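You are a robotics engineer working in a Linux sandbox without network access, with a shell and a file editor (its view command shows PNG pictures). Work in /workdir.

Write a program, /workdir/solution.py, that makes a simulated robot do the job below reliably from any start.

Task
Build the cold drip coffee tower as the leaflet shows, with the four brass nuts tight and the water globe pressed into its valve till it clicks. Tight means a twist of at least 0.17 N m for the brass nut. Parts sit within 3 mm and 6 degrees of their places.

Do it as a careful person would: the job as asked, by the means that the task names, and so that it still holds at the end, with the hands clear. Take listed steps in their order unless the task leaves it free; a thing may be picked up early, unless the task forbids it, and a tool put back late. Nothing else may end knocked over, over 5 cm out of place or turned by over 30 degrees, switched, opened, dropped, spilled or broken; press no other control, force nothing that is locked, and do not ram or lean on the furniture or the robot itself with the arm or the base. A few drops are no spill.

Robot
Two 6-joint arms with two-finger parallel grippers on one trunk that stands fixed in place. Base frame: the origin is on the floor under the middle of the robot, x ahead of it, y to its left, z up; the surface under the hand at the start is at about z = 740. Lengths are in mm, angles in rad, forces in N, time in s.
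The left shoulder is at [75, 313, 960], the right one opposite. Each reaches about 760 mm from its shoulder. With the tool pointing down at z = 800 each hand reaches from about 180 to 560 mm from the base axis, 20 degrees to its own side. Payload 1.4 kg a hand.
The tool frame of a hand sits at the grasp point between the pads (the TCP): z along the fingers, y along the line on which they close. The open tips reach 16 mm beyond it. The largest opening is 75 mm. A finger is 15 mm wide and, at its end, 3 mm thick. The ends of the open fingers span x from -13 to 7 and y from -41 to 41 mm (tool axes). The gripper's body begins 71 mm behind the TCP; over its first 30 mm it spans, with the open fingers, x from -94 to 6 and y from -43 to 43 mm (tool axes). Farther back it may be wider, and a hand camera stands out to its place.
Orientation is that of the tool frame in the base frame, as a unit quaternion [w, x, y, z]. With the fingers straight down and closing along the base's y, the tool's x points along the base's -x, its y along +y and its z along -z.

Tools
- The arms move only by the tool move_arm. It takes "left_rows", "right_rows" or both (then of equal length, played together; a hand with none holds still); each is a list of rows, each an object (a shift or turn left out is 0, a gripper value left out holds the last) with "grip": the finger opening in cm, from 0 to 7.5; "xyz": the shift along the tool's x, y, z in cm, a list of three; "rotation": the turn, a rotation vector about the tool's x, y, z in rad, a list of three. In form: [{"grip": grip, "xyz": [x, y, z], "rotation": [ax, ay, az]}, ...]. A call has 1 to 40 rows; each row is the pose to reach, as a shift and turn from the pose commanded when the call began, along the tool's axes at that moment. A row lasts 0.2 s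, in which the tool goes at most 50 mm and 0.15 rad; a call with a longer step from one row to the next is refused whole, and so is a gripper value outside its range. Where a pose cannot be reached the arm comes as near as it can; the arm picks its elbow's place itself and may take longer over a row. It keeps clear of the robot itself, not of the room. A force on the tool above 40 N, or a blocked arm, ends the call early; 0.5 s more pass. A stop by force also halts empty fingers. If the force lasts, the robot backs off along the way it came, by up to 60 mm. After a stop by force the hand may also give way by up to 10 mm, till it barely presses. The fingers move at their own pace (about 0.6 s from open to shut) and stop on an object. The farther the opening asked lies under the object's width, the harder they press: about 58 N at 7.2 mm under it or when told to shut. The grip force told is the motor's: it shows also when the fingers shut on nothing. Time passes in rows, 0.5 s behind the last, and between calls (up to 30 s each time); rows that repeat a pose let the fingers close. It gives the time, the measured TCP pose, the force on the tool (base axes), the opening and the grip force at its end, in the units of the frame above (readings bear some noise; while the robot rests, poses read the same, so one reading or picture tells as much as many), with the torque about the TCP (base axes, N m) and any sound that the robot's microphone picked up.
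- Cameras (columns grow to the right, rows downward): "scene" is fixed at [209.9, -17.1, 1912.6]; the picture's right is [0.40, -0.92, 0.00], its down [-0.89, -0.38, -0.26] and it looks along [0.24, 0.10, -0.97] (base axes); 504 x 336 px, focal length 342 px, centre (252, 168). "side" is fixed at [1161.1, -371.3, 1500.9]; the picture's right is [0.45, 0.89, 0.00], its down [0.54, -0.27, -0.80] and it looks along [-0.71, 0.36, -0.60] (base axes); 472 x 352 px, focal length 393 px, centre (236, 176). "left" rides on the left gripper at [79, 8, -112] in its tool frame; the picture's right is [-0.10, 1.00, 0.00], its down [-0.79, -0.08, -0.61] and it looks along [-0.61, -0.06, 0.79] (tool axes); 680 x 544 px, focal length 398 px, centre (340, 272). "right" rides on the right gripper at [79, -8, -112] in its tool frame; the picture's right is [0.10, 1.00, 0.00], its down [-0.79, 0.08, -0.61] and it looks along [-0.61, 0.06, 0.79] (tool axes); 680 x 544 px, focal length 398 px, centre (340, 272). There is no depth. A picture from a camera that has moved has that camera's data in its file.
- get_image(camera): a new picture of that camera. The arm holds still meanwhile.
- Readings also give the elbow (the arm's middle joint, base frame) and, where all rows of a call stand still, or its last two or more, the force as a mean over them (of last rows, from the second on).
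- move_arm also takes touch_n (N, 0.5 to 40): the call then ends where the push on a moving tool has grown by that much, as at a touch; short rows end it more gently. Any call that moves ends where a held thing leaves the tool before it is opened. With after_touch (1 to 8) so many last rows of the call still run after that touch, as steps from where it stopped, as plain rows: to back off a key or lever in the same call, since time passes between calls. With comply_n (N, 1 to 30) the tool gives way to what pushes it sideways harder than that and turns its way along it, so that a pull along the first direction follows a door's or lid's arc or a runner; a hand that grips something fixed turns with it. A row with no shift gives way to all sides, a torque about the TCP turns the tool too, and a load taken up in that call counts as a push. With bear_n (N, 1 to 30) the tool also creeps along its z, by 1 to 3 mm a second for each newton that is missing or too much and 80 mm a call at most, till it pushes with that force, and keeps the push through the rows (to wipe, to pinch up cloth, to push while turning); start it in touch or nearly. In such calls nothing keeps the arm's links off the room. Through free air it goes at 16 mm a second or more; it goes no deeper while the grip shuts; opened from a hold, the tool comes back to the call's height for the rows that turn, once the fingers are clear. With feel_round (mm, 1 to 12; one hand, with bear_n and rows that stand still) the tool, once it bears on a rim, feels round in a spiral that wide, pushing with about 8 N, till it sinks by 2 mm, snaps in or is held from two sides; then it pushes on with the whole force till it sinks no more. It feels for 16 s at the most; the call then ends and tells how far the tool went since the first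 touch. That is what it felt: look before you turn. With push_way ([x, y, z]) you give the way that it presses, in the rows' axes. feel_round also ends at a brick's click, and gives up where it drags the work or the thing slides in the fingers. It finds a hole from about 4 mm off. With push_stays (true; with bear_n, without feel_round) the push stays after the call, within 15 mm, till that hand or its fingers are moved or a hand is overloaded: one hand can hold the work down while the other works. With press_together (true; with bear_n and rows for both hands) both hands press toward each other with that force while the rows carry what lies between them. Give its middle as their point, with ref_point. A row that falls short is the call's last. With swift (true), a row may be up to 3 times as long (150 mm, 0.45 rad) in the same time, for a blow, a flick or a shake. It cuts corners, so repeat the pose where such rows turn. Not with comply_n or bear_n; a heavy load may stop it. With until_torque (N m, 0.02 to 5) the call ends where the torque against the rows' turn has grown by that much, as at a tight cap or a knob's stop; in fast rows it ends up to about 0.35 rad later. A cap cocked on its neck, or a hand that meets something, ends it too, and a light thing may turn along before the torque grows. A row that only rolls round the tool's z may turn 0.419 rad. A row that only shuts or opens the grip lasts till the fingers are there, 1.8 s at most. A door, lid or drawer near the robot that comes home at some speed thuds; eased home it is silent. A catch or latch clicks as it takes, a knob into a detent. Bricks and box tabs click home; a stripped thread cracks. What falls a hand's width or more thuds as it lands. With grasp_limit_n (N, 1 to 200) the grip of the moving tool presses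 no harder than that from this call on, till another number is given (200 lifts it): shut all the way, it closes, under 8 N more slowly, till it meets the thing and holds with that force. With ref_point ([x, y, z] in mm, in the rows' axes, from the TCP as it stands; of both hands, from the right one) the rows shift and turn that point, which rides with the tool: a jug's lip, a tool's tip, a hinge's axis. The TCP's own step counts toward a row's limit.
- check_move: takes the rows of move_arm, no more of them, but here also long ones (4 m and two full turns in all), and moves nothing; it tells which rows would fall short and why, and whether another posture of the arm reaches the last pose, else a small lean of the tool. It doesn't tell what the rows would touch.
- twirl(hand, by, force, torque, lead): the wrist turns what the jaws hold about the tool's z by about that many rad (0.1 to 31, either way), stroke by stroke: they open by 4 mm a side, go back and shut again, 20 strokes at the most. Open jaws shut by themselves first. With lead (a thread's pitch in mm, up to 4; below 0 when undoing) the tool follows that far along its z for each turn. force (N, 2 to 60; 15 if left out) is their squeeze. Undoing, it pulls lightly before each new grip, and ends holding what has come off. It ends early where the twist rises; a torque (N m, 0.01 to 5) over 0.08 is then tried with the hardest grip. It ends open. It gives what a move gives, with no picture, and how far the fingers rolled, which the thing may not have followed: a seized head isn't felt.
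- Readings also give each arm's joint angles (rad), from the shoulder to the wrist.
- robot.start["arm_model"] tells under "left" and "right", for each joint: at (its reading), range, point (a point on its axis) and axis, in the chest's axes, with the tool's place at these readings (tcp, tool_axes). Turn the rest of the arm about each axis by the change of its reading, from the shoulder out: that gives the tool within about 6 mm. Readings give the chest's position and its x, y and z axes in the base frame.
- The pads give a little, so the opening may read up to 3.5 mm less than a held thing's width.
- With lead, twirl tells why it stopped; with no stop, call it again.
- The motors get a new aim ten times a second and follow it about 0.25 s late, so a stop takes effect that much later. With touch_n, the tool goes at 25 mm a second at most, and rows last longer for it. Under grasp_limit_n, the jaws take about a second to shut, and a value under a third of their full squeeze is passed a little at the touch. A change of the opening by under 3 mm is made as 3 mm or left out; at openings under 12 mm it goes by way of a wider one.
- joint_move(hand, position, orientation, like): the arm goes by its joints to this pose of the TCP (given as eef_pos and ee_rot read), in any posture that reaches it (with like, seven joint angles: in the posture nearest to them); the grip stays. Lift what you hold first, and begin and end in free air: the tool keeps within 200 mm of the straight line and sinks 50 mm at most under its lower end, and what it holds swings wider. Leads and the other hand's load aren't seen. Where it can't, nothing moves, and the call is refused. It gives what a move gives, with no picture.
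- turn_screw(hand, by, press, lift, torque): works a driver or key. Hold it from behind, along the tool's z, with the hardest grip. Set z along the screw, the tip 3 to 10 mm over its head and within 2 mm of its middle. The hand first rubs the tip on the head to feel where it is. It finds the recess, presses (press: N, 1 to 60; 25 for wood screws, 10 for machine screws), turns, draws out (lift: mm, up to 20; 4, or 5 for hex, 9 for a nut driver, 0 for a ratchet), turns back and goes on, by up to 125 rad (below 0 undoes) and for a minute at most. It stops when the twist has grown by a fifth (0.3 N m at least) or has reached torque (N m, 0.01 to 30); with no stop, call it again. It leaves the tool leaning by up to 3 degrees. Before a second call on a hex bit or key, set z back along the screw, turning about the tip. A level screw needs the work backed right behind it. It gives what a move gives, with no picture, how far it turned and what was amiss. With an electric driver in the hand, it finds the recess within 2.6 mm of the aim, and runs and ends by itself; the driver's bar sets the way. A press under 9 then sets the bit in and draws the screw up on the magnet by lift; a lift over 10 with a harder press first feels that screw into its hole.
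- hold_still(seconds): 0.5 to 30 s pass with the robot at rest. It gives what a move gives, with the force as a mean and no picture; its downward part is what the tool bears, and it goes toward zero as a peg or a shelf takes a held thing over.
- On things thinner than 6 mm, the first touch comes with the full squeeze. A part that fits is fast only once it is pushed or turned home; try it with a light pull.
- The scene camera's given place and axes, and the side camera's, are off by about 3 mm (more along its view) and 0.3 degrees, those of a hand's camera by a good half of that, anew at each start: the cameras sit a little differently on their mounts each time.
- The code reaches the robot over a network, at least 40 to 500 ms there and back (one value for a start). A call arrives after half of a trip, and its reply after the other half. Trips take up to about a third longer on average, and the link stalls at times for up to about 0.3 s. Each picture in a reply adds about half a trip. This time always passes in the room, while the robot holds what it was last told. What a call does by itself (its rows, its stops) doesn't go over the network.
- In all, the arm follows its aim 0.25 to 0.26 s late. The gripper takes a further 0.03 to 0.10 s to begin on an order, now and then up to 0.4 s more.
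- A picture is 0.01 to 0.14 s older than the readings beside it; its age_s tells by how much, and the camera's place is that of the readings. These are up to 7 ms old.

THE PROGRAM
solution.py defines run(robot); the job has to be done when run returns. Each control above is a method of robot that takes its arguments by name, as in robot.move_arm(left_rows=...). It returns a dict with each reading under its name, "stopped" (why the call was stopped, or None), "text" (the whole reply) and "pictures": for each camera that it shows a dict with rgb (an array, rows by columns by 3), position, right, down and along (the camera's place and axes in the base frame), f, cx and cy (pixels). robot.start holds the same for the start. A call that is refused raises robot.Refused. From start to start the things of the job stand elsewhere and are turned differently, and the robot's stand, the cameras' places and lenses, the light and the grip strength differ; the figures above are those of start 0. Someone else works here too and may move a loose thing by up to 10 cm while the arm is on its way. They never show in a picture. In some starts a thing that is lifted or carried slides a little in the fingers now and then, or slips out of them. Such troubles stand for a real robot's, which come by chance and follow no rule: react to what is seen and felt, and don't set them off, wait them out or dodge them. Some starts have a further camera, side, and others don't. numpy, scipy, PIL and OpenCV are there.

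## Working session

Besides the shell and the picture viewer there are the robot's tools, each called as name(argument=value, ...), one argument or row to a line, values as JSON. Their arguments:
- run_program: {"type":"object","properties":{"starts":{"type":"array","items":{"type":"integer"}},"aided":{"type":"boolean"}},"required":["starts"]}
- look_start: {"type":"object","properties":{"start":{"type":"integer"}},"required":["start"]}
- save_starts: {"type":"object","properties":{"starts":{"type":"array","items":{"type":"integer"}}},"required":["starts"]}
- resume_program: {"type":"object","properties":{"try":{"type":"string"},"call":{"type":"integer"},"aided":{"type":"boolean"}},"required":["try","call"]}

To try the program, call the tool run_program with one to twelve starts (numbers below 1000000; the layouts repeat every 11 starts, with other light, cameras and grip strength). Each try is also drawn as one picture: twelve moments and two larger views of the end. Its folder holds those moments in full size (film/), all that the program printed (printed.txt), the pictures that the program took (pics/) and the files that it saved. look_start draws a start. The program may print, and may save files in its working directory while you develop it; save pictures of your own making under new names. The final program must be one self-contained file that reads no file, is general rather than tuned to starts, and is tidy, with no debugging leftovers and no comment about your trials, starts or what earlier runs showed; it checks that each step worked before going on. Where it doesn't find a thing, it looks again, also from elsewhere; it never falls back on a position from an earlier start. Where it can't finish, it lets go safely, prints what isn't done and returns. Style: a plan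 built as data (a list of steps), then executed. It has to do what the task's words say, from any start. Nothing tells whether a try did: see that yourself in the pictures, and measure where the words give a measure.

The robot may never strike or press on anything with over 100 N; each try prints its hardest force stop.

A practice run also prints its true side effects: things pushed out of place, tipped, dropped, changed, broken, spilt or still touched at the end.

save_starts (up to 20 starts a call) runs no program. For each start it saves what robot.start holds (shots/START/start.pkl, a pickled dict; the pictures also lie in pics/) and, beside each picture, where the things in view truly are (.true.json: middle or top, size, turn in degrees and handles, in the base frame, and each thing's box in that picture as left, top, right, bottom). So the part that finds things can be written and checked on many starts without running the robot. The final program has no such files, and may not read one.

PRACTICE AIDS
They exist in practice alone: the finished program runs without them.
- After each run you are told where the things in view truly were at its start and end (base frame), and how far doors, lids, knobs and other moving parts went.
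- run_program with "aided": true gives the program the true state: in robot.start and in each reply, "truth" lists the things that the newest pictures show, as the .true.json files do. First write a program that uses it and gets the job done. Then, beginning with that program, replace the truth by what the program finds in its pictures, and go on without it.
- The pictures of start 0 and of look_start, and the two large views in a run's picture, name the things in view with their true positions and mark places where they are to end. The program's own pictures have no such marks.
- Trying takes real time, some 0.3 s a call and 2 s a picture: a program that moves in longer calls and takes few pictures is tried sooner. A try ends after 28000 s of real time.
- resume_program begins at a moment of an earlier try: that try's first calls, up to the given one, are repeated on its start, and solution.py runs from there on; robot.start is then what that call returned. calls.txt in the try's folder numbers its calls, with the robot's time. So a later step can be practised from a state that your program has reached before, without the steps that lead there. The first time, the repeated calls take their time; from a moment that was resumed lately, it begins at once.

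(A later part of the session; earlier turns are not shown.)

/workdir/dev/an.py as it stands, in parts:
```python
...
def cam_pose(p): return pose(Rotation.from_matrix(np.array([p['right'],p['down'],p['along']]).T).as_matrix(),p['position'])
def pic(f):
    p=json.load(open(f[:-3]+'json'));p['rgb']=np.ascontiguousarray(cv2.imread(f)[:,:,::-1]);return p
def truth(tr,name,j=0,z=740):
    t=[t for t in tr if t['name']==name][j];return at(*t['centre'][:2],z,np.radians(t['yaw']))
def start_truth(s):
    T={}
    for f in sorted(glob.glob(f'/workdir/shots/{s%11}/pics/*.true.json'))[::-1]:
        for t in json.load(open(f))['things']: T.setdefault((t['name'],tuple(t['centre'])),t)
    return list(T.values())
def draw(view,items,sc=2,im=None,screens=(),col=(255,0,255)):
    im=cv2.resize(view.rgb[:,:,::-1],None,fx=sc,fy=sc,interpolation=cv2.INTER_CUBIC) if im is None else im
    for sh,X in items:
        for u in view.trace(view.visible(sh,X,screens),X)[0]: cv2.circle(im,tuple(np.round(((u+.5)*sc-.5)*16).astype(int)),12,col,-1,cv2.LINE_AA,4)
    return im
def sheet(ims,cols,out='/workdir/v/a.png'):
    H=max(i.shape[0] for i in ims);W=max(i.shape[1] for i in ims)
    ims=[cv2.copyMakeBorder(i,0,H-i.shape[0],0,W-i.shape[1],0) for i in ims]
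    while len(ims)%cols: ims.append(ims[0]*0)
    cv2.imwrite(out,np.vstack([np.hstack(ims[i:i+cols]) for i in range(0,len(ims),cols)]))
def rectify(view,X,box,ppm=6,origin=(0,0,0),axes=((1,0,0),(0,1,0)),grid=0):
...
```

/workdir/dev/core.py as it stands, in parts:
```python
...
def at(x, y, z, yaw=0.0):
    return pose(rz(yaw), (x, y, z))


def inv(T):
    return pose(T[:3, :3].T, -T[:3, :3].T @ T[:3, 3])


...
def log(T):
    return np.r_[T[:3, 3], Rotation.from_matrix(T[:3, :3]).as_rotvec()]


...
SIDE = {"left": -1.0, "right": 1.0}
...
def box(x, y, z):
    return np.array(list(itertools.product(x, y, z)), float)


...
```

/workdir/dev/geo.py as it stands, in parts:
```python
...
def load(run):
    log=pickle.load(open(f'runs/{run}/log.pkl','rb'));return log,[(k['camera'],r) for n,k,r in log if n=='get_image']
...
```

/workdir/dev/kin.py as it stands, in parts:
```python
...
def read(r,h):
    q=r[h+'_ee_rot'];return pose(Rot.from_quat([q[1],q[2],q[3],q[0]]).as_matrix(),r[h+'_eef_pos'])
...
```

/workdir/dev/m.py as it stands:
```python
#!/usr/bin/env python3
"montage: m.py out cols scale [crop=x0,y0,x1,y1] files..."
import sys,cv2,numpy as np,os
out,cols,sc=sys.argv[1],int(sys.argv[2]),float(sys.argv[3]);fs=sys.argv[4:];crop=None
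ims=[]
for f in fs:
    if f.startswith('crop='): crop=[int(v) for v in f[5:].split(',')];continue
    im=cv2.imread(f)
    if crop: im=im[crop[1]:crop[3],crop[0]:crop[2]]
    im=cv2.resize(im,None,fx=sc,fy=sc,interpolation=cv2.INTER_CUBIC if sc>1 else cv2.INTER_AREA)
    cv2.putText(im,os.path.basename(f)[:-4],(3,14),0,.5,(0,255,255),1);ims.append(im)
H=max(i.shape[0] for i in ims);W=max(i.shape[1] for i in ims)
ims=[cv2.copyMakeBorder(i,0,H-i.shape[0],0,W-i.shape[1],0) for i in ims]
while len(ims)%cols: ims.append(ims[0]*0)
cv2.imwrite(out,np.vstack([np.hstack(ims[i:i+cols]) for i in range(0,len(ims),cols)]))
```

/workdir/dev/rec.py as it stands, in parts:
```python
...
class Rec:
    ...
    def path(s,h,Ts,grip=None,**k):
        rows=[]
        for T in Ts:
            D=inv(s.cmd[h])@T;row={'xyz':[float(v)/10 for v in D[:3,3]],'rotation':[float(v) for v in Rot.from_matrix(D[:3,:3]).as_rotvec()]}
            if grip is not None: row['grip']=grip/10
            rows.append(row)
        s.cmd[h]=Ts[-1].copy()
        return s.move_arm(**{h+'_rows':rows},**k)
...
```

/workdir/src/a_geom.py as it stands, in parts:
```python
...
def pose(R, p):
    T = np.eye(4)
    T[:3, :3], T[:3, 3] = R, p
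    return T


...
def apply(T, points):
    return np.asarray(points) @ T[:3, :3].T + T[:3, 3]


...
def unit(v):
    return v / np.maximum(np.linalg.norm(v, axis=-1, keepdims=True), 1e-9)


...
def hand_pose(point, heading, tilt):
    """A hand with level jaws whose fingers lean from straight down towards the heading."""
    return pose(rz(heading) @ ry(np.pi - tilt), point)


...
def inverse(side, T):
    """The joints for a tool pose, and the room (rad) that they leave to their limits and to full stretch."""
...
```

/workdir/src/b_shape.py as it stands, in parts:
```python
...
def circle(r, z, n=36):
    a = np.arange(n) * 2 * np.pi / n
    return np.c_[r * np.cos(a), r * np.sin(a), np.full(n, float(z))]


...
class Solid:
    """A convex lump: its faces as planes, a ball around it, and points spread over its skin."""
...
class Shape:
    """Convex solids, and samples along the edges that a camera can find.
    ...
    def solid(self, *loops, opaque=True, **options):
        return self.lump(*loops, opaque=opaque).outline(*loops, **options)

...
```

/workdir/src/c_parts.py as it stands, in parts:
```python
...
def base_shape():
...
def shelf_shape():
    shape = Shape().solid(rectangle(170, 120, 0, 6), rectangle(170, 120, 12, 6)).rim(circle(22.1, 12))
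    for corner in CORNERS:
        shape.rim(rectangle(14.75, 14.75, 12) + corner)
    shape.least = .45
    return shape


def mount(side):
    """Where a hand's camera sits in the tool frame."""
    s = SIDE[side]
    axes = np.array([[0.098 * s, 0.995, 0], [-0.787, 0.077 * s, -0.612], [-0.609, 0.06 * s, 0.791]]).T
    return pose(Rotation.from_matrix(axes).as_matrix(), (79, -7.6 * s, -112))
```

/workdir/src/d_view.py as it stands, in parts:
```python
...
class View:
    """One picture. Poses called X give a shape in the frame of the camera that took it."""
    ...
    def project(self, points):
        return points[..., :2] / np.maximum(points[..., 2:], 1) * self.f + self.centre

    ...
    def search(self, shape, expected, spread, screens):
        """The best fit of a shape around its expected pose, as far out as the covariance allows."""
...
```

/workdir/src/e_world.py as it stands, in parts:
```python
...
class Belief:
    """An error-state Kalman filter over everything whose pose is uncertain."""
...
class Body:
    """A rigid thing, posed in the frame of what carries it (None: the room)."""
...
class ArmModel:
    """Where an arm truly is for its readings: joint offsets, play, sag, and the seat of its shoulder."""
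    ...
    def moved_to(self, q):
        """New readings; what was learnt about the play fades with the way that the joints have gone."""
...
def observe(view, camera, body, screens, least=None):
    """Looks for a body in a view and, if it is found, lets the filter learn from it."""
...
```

View /workdir/v/a.png

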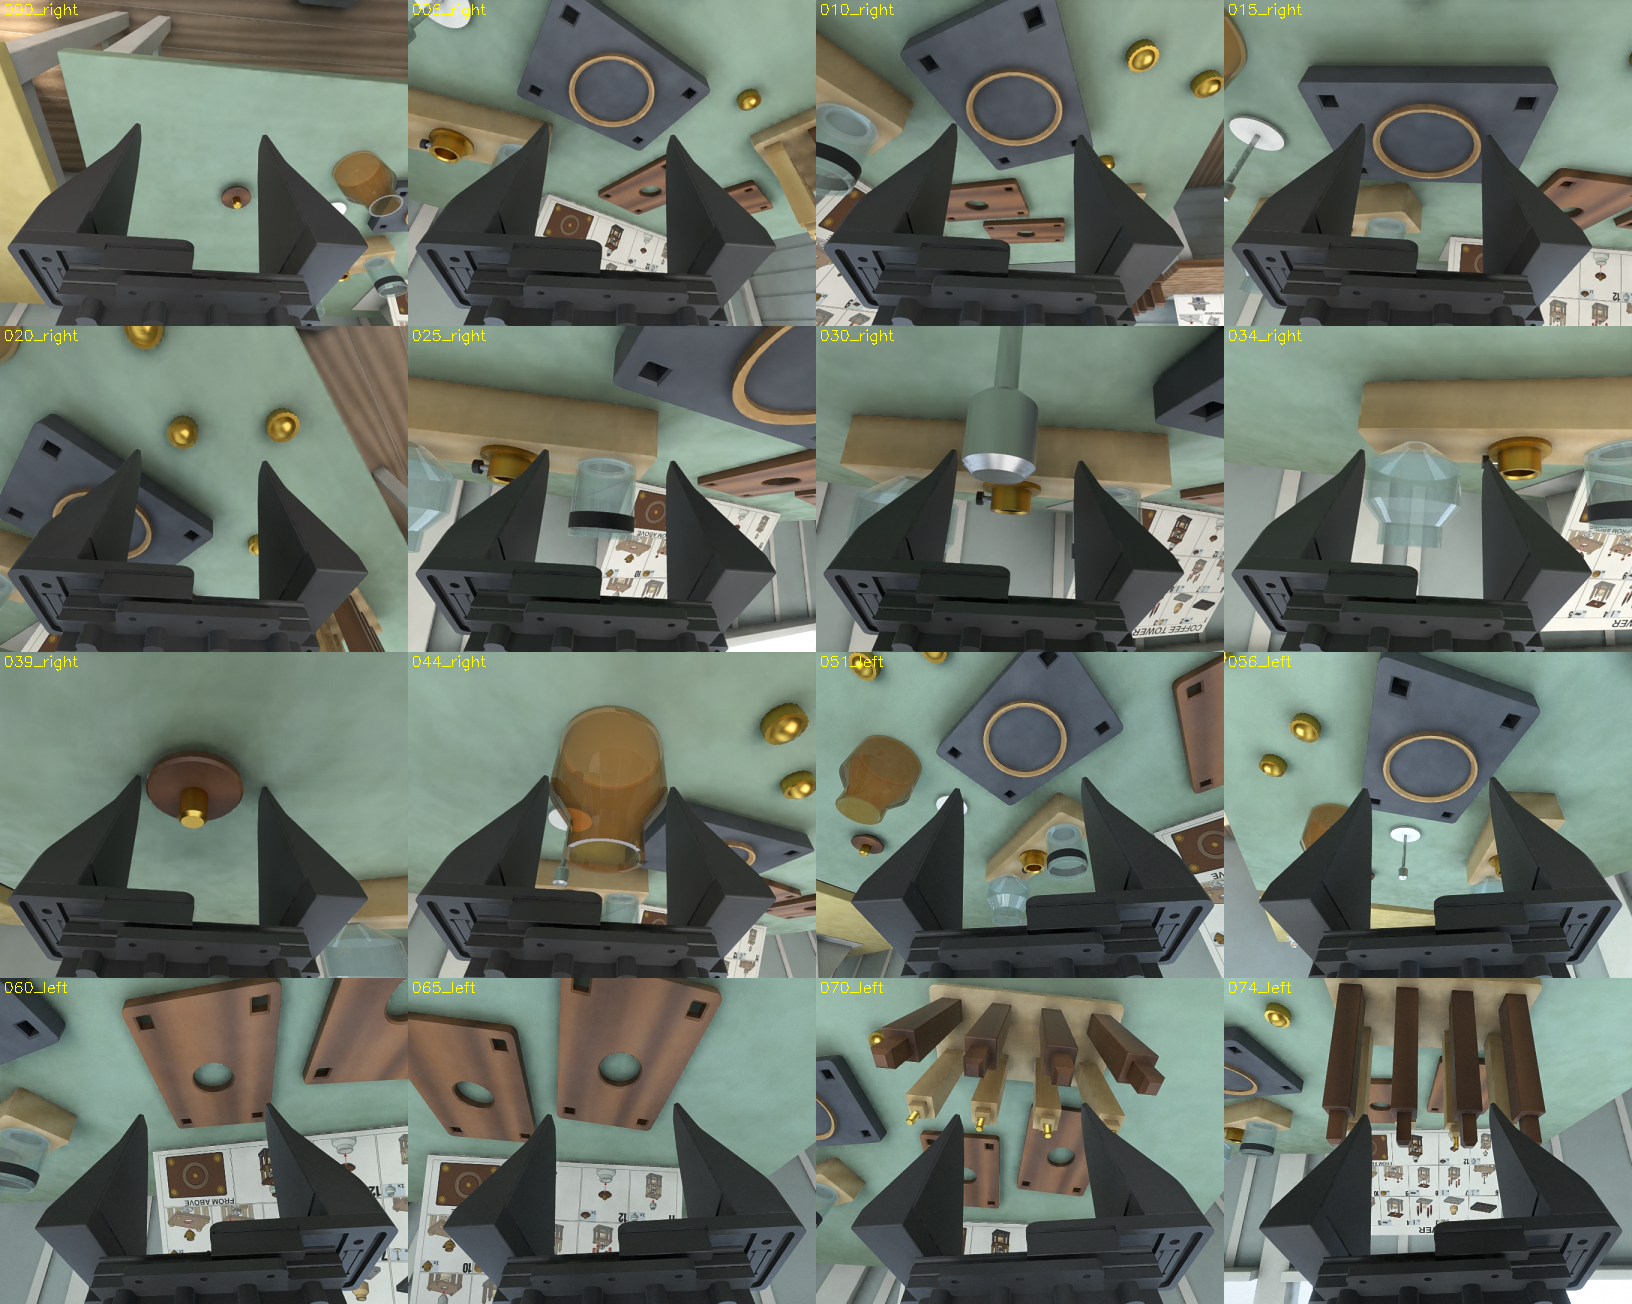

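View /workdir/start0/pics/000_side.png

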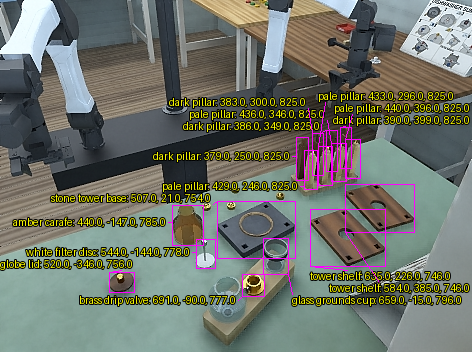

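```bash
cd /workdir && ls runs/007_start0/pics | grep png | tail -9; cat dev/t.py; python3 dev/m.py v/a.png 2 1.2 $(ls runs/007_start0/pics/*_right.png | tail -2) $(ls runs/007_start0/pics/*_left.png | tail -4 | head -3 | tail -2)
```

```text
099_left.png
102_left.png
105_left.png
108_left.png
110_left.png
112_left.png
115_left.png
118_right.png
122_right.png
import sys;sys.path.insert(0,'dev')
from an import *
B,S=base_shape(),shelf_shape();h='left'
blk=Solid(box((-200,200),(8,200),(40,60)))
for s in (0,6,7):
    bel=Belief();arm=ArmModel(bel,h);cam=Body(bel,'cam',None,arm,mount(h),[1.2]*3+[.003]*3);tr=start_truth(s)
    bodies=[Body(bel,n,sh,None,truth(tr,n,j),[3,3,.2,.001,.001,.02]) for n,j,sh in(('stone tower base',0,B),('tower shelf',0,S),('tower shelf',1,S))]
    E=[];t0=time.time();sc=[]
    for f in sorted(glob.glob(f'runs/007_start{s}/pics/*_left.png'))[1:45]:
        p=pic(f);v=View(p);arm.moved_to(inverse(h,cam_pose(p)@inv(mount(h)))[0]);T0=arm.pose()
        for b in bodies:
            X=inv(cam.pose())@b.pose();u=v.project(X[:3,3])
            if 120<u[0]<560 and 30<u[1]<230:
                ok,fit=observe(v,cam,b,[(blk,np.eye(4))]);sc.append((ok,fit.score if fit else 0,fit.surprise if fit else 0))
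        E.append(log(inv(T0)@arm.pose())*[1,1,1,57,57,57])
    E=np.array(E);sc=np.array(sc);print(s,time.time()-t0,'ok',sc[:,0].mean(),'score',np.percentile(sc[:,1],[0,10,50]),'surprise',np.percentile(sc[:,2],[50,90,100]))
    print(np.linalg.norm(E[:,:3],axis=1).round(1));print('rms',E[10:].std(0));print(arm.errors.reshape(4,6));print(log(inv(mount(h))@cam.T))
```

View /workdir/v/a.png

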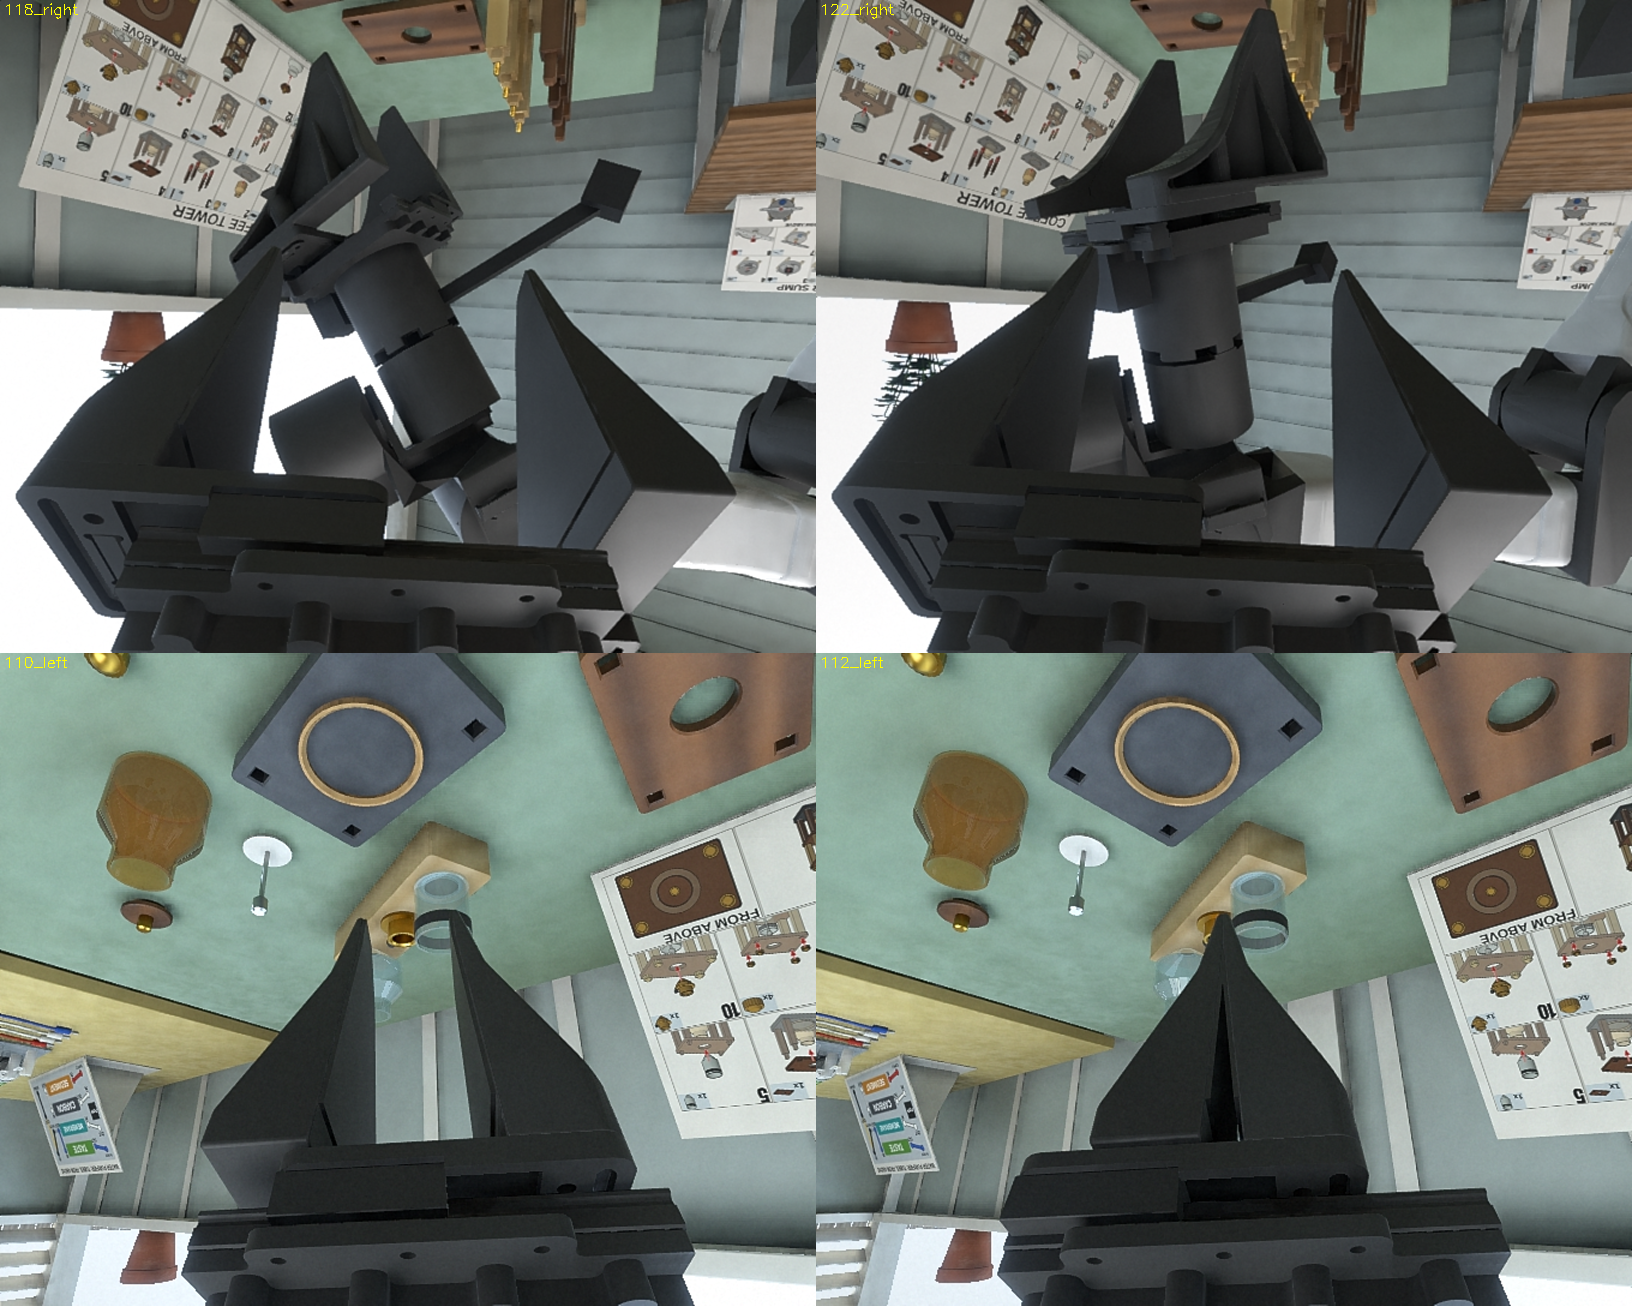

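```bash
cd /workdir && cat > dev/t.py <<'EOF'
import sys;sys.path.insert(0,'dev')
from an import *
def finger(s):
    sh=Shape()
    def sec(z,x0,x1,y0,y1): return box((x0,x1),(s*y0,s*y1),(z,))
    sh.solid(sec(16.5,-4,3.5,0,2.5),sec(-8,-19,4,0,9))
    sh.solid(sec(-8,-19,4,0,9),sec(-44,-51,4,1,24),sec(-58,-68,4,1,28))
    sh.solid(sec(-56,-72,4,1,28),sec(-66,-92,4,1,28))
    return sh
def hand(side):
    sh=Shape()
    sh.solid(box((-94,6),(-43,43),(-60,-84)))
    sh.solid(circle(29,-84,12)+(-44,0,0),circle(29,-170,12)+(-44,0,0))
    sh.solid(box((-92,-70),(-15,15),(-84,-112)))
    M=mount(side)
    sh.solid(apply(M,box((-13,13),(-13,13),(-26,0))))
    sh.solid(apply(M,box((-4,4),(-4,4),(-13,))),box((-20,),(-4,4),(-116,-124)))
    return sh
ims=[]
for f,w in (('110_left',25),('105_left',75)):
    v=View(pic(f'runs/007_start0/pics/{f}.png'));X=inv(mount('left'))
    ims.append(draw(v,[(finger(s),X@at(0,s*w/2,0)) for s in(1,-1)]+[(hand('left'),X)],1.2))
L=pickle.load(open('runs/007_start0/log.pkl','rb'))
last=None
for n,k,r in L:
    if 'left_eef_pos' in r: last=r
    if n=='get_image' and k['camera']=='right':
        p=r['pictures']['right'];v=View(p)
        T=pose(Rotation.from_quat(np.roll(last['left_ee_rot'],-1)).as_matrix(),last['left_eef_pos']);X=inv(cam_pose(p))@T
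        sh=Shape()
        for a,Y in [(finger(s),at(0,s*37.5,0)) for s in(1,-1)]+[(hand('left'),np.eye(4))]:
            for so in a.solids: sh.solid(apply(Y,so.hull.points))
        fit=v.search(sh,X,np.diag(np.square([12,12,12,.06,.06,.06])),());print(fit.score,log(inv(X)@fit.X))
        ims.append(draw(v,[(sh,fit.X)],1.2))
sheet(ims,2)
EOF
python3 dev/t.py
```

```text
Traceback (most recent call last):
  File "/workdir/dev/t.py", line 23, in <module>
    L=pickle.load(open('runs/007_start0/log.pkl','rb'))
                  ~~~~^^^^^^^^^^^^^^^^^^^^^^^^^^^^^^^^
FileNotFoundError: [Errno 2] No such file or directory: 'runs/007_start0/log.pkl'
```

View /workdir/v/a.png

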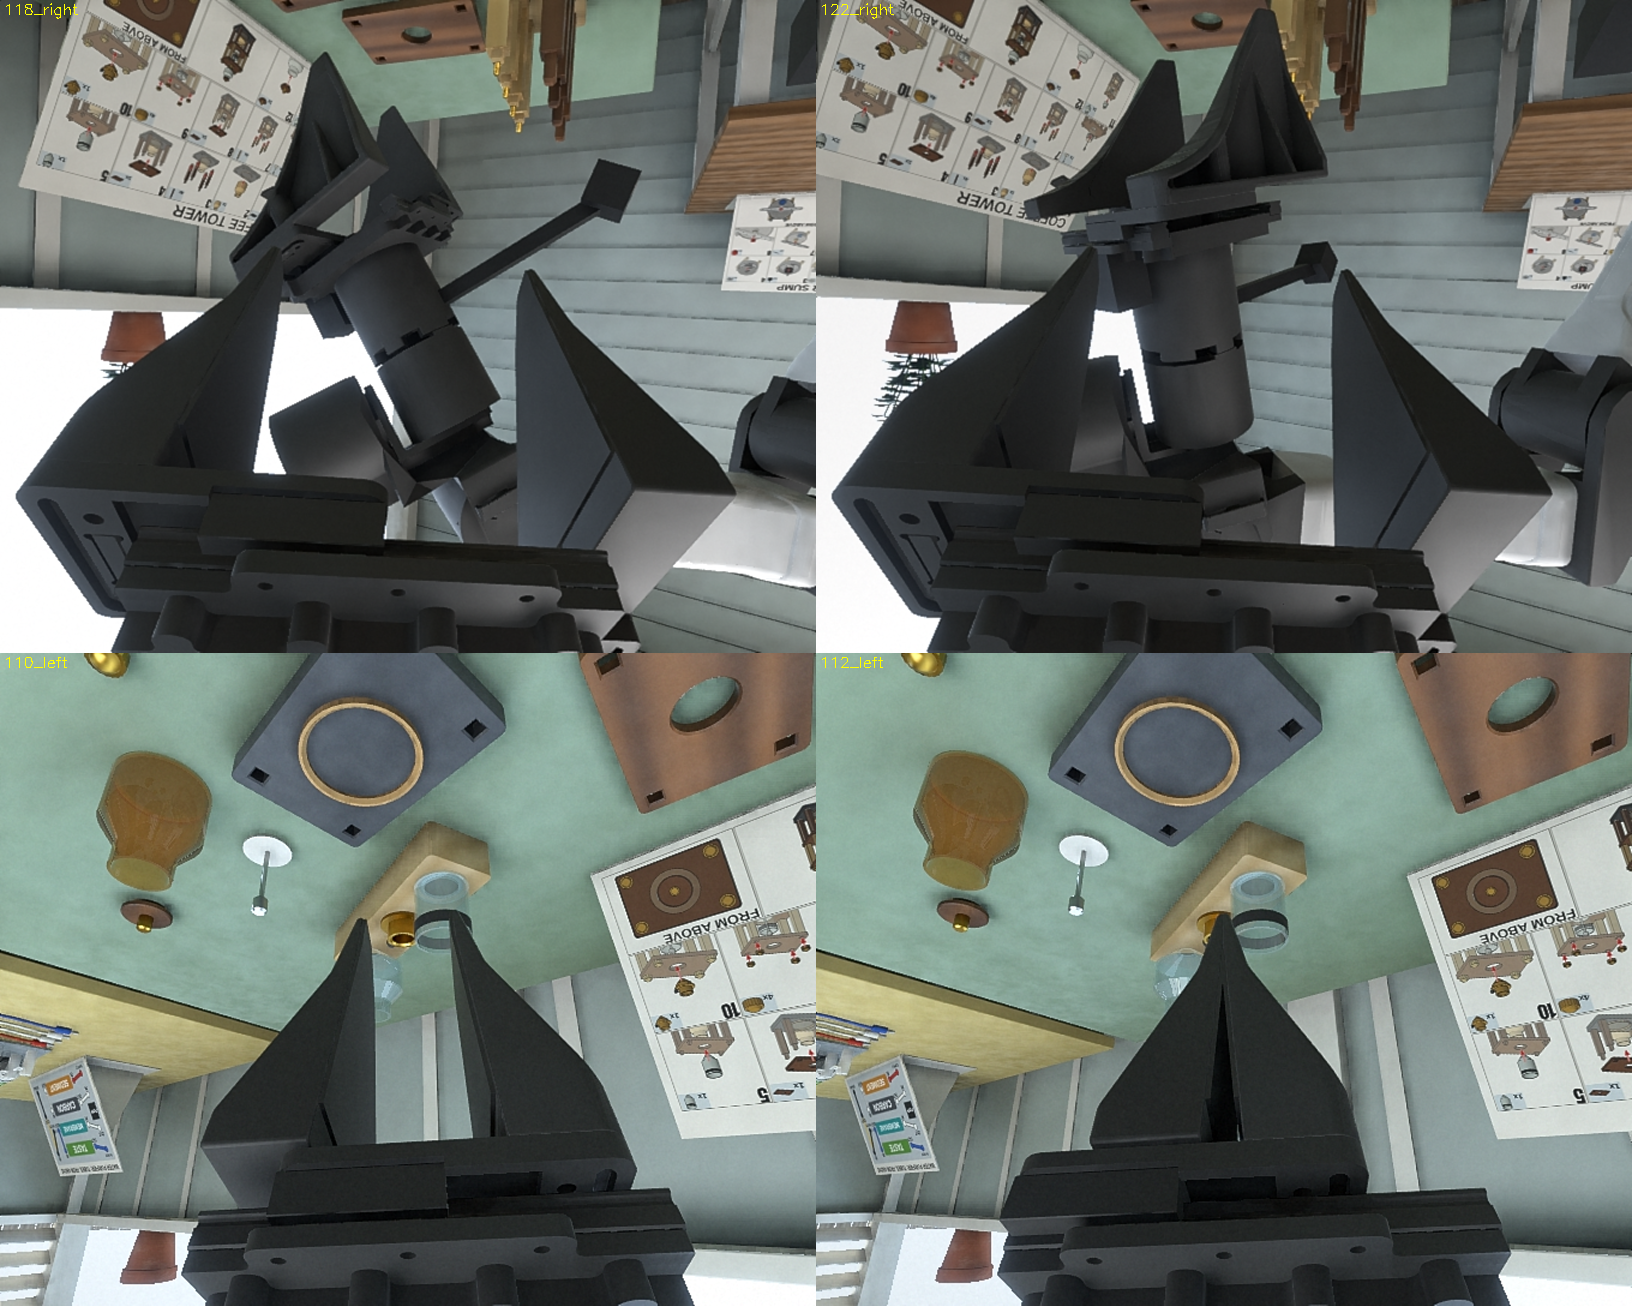

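```bash
cd /workdir && python3 - <<'EOF'
s=open('dev/t.py').read()
i=s.index("L=pickle")
s=s[:i]+'''for f,T in (('118',hand_pose([450,40,1000],0,.6)),('122',hand_pose([400,40,1000],-1.2,.3))):
        p=pic(f'runs/007_start0/pics/{f}_right.png');v=View(p);X=inv(cam_pose(p))@T
        sh=Shape()
        for a,Y in [(finger(s),at(0,s*37.5,0)) for s in(1,-1)]+[(hand('left'),np.eye(4))]:
            for so in a.solids: sh.solid(apply(Y,so.hull.points))
        fit=v.search(sh,X,np.diag(np.square([12,12,12,.06,.06,.06])),());print(fit.score,log(inv(X)@fit.X))
        ims.append(draw(v,[(sh,fit.X)],1.2))
sheet(ims,2)
'''
open('dev/t.py','w').write(s)
EOF
python3 dev/t.py
```

```text
0.3602266578338729 [-5.342 12.188 -7.988  0.028  0.014 -0.001]
0.2860292482229182 [-0.02  -2.139 -9.252 -0.04   0.048  0.018]
```

View /workdir/v/a.png

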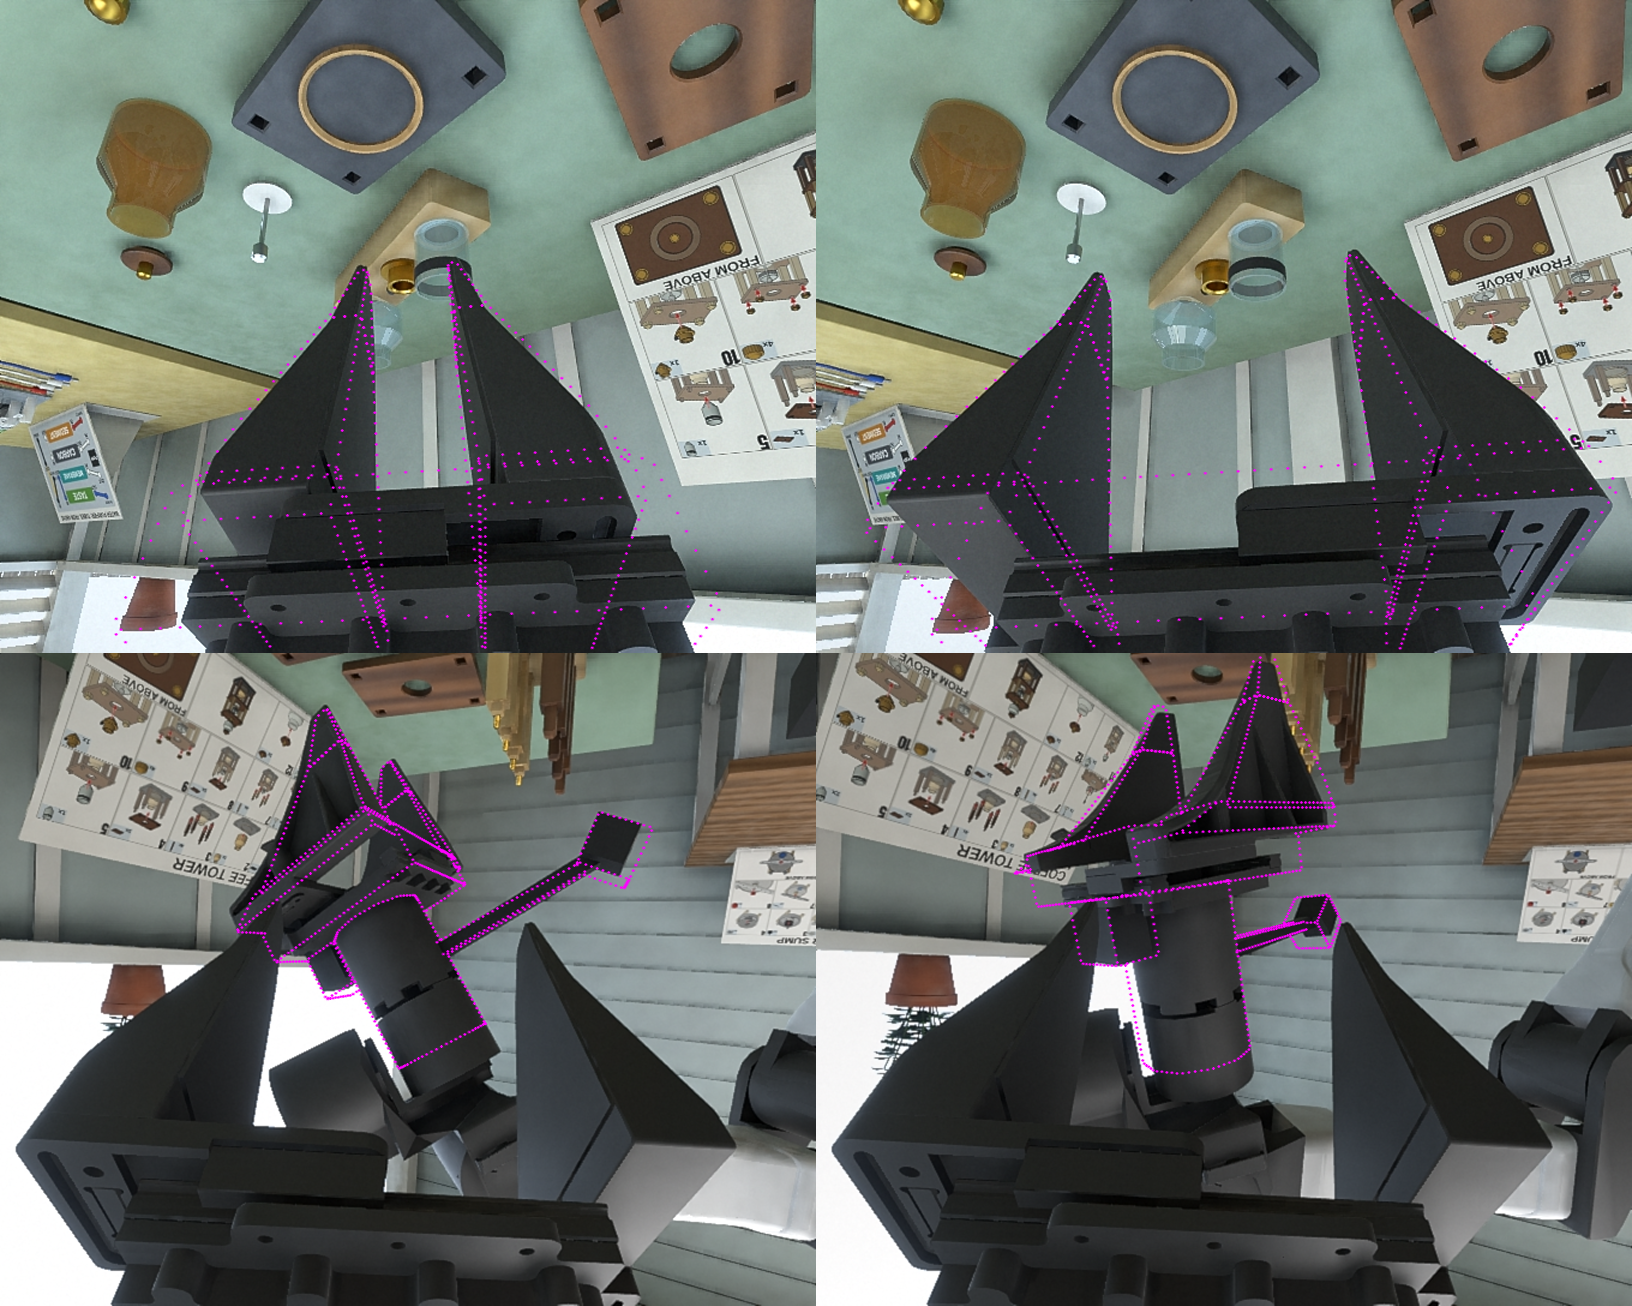

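```bash
cd /workdir && cat > dev/cal.py <<'EOF'
from an import *
blk=Solid(box((-200,200),(8,200),(40,60)))
def calibrate(run,s):
    "camera poses of all hand pictures of an exploration run, from base and shelves"
    B,S=base_shape(),shelf_shape();bel=Belief();L=pickle.load(open(f'/workdir/runs/{run}_start{s}/log.pkl','rb'))
    tr=start_truth(s);arms={h:ArmModel(bel,h) for h in SIDE};cams={h:Body(bel,'cam',None,arms[h],mount(h),[1.2]*3+[.003]*3) for h in SIDE}
    bodies=[Body(bel,n,sh,None,truth(tr,n,j),[.5,.5,.2,.001,.001,.01]) for n,j,sh in(('stone tower base',0,B),('tower shelf',0,S),('tower shelf',1,S))]
    out={}
    for rep in range(2):
      for f in sorted(glob.glob(f'/workdir/runs/{run}_start{s}/pics/*.png')):
        h=f[:-4].split('_')[-1]
        if h not in SIDE or '000_' in f: continue
        p=pic(f);v=View(p);arms[h].moved_to(inverse(h,cam_pose(p)@inv(mount(h)))[0]);n=0
        for b in bodies:
            X=inv(cams[h].pose())@b.pose();u=v.project(X[:3,3])
            if 20<u[0]<660 and 0<u[1]<230 and X[2,3]>50: n+=observe(v,cams[h],b,[(blk,np.eye(4))])[0]
        out[f.split('/')[-1][:-4]]=(v,cams[h].pose(),n)
    return out,tr
def side(v,C,p,box,ppm=5,grid=10):
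    d=np.array([p[0],p[1],0])-C[:3,3];d[2]=0;d=unit(d)
    return rectify(v,inv(C),box,ppm,(p[0],p[1],740),((d[1],-d[0],0),(0,0,1)),grid)
EOF
cat > dev/t.py <<'EOF'
import sys;sys.path.insert(0,'dev')
from cal import *
for s in (0,4):
    V,tr=calibrate('006',s);print({k:(n,C[:3,3].round()) for k,(v,C,n) in V.items()})
    K=sorted(V)
    c=lambda n,j=0:truth(tr,n,j)
    val=c('brass drip valve');gl=val@at(82,0,0)
    if s==0:
        ims=[side(*V[k][:2],T[:3,3],(-50,50,-10,150),4) for k,T in ((K[4],c('glass grounds cup')),(K[4],val),(K[6],val),(K[6],gl),(K[8],c('amber carafe')),(K[7],c('globe lid')),(K[2],c('white filter disc')),(K[10],c('white filter disc')))]
sheet(ims,4)
EOF
python3 dev/t.py
```

```text
{'006_right': (1, array([380., -80., 979.])), '010_right': (1, array([ 460., -128.,  941.])), '015_right': (1, array([349.,  11., 897.])), '020_right': (0, array([324., -41., 926.])), '025_right': (0, array([ 478., -106.,  849.])), '030_right': (0, array([ 501., -158.,  828.])), '034_right': (0, array([ 528., -209.,  859.])), '039_right': (0, array([ 410., -339.,  841.])), '044_right': (0, array([ 325., -198.,  886.])), '051_left': (1, array([ 391.,  107., 1001.])), '056_left': (1, array([433., 175., 931.])), '060_left': (1, array([457., 259., 927.])), '065_left': (2, array([431., 369., 944.])), '070_left': (0, array([ 331.,  330., 1031.])), '074_left': (1, array([210., 318., 957.]))}
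{'005_right': (1, array([392., -73., 980.])), '010_right': (1, array([ 461., -147.,  900.])), '015_right': (1, array([349.,  14., 895.])), '020_right': (0, array([321., -58., 934.])), '025_right': (1, array([ 423., -193.,  949.])), '029_right': (0, array([ 437., -251.,  942.])), '034_right': (0, array([ 438., -313.,  974.])), '039_right': (0, array([ 301., -326.,  862.])), '044_right': (0, array([ 276., -197.,  914.])), '052_left': (2, array([384., 114., 989.])), '057_left': (1, array([445., 169., 983.])), '062_left': (1, array([442., 235., 970.])), '067_left': (2, array([432., 373., 970.])), '072_left': (0, array([ 334.,  333., 1058.])), '077_left': (1, array([210., 322., 984.]))}
```

View /workdir/v/a.png

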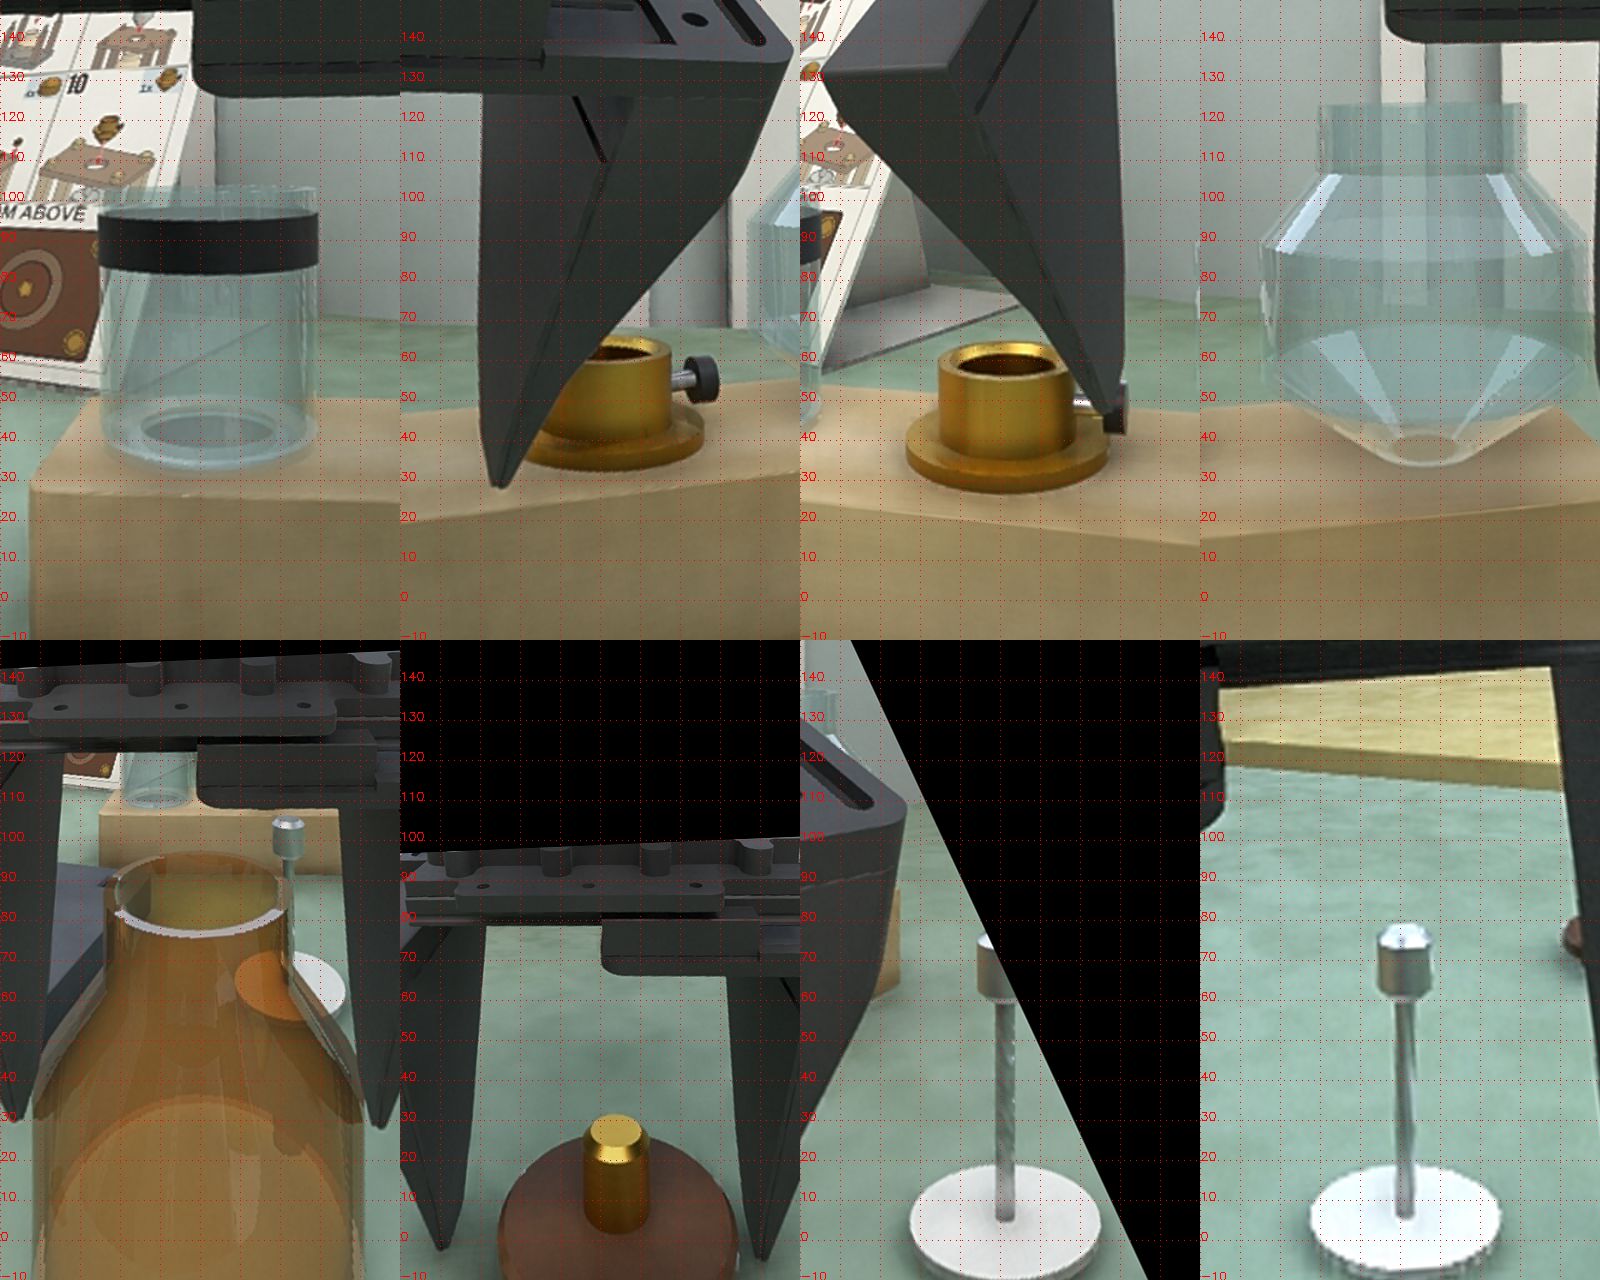

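```bash
cd /workdir && cat > dev/t.py <<'EOF'
import sys;sys.path.insert(0,'dev')
from an import *
fs=['runs/006_start4/pics/072_left.png','runs/006_start4/pics/077_left.png','runs/006_start3/pics/'+sorted(f.split('/')[-1] for f in glob.glob('runs/006_start3/pics/*_left.png'))[-1],'runs/006_start0/pics/006_right.png']
sheet([cv2.resize(cv2.imread(f)[::-1,::-1][100:],None,fx=1.3,fy=1.3,interpolation=cv2.INTER_CUBIC) for f in fs],2)
EOF
python3 dev/t.py
```

```text
(no output)
```

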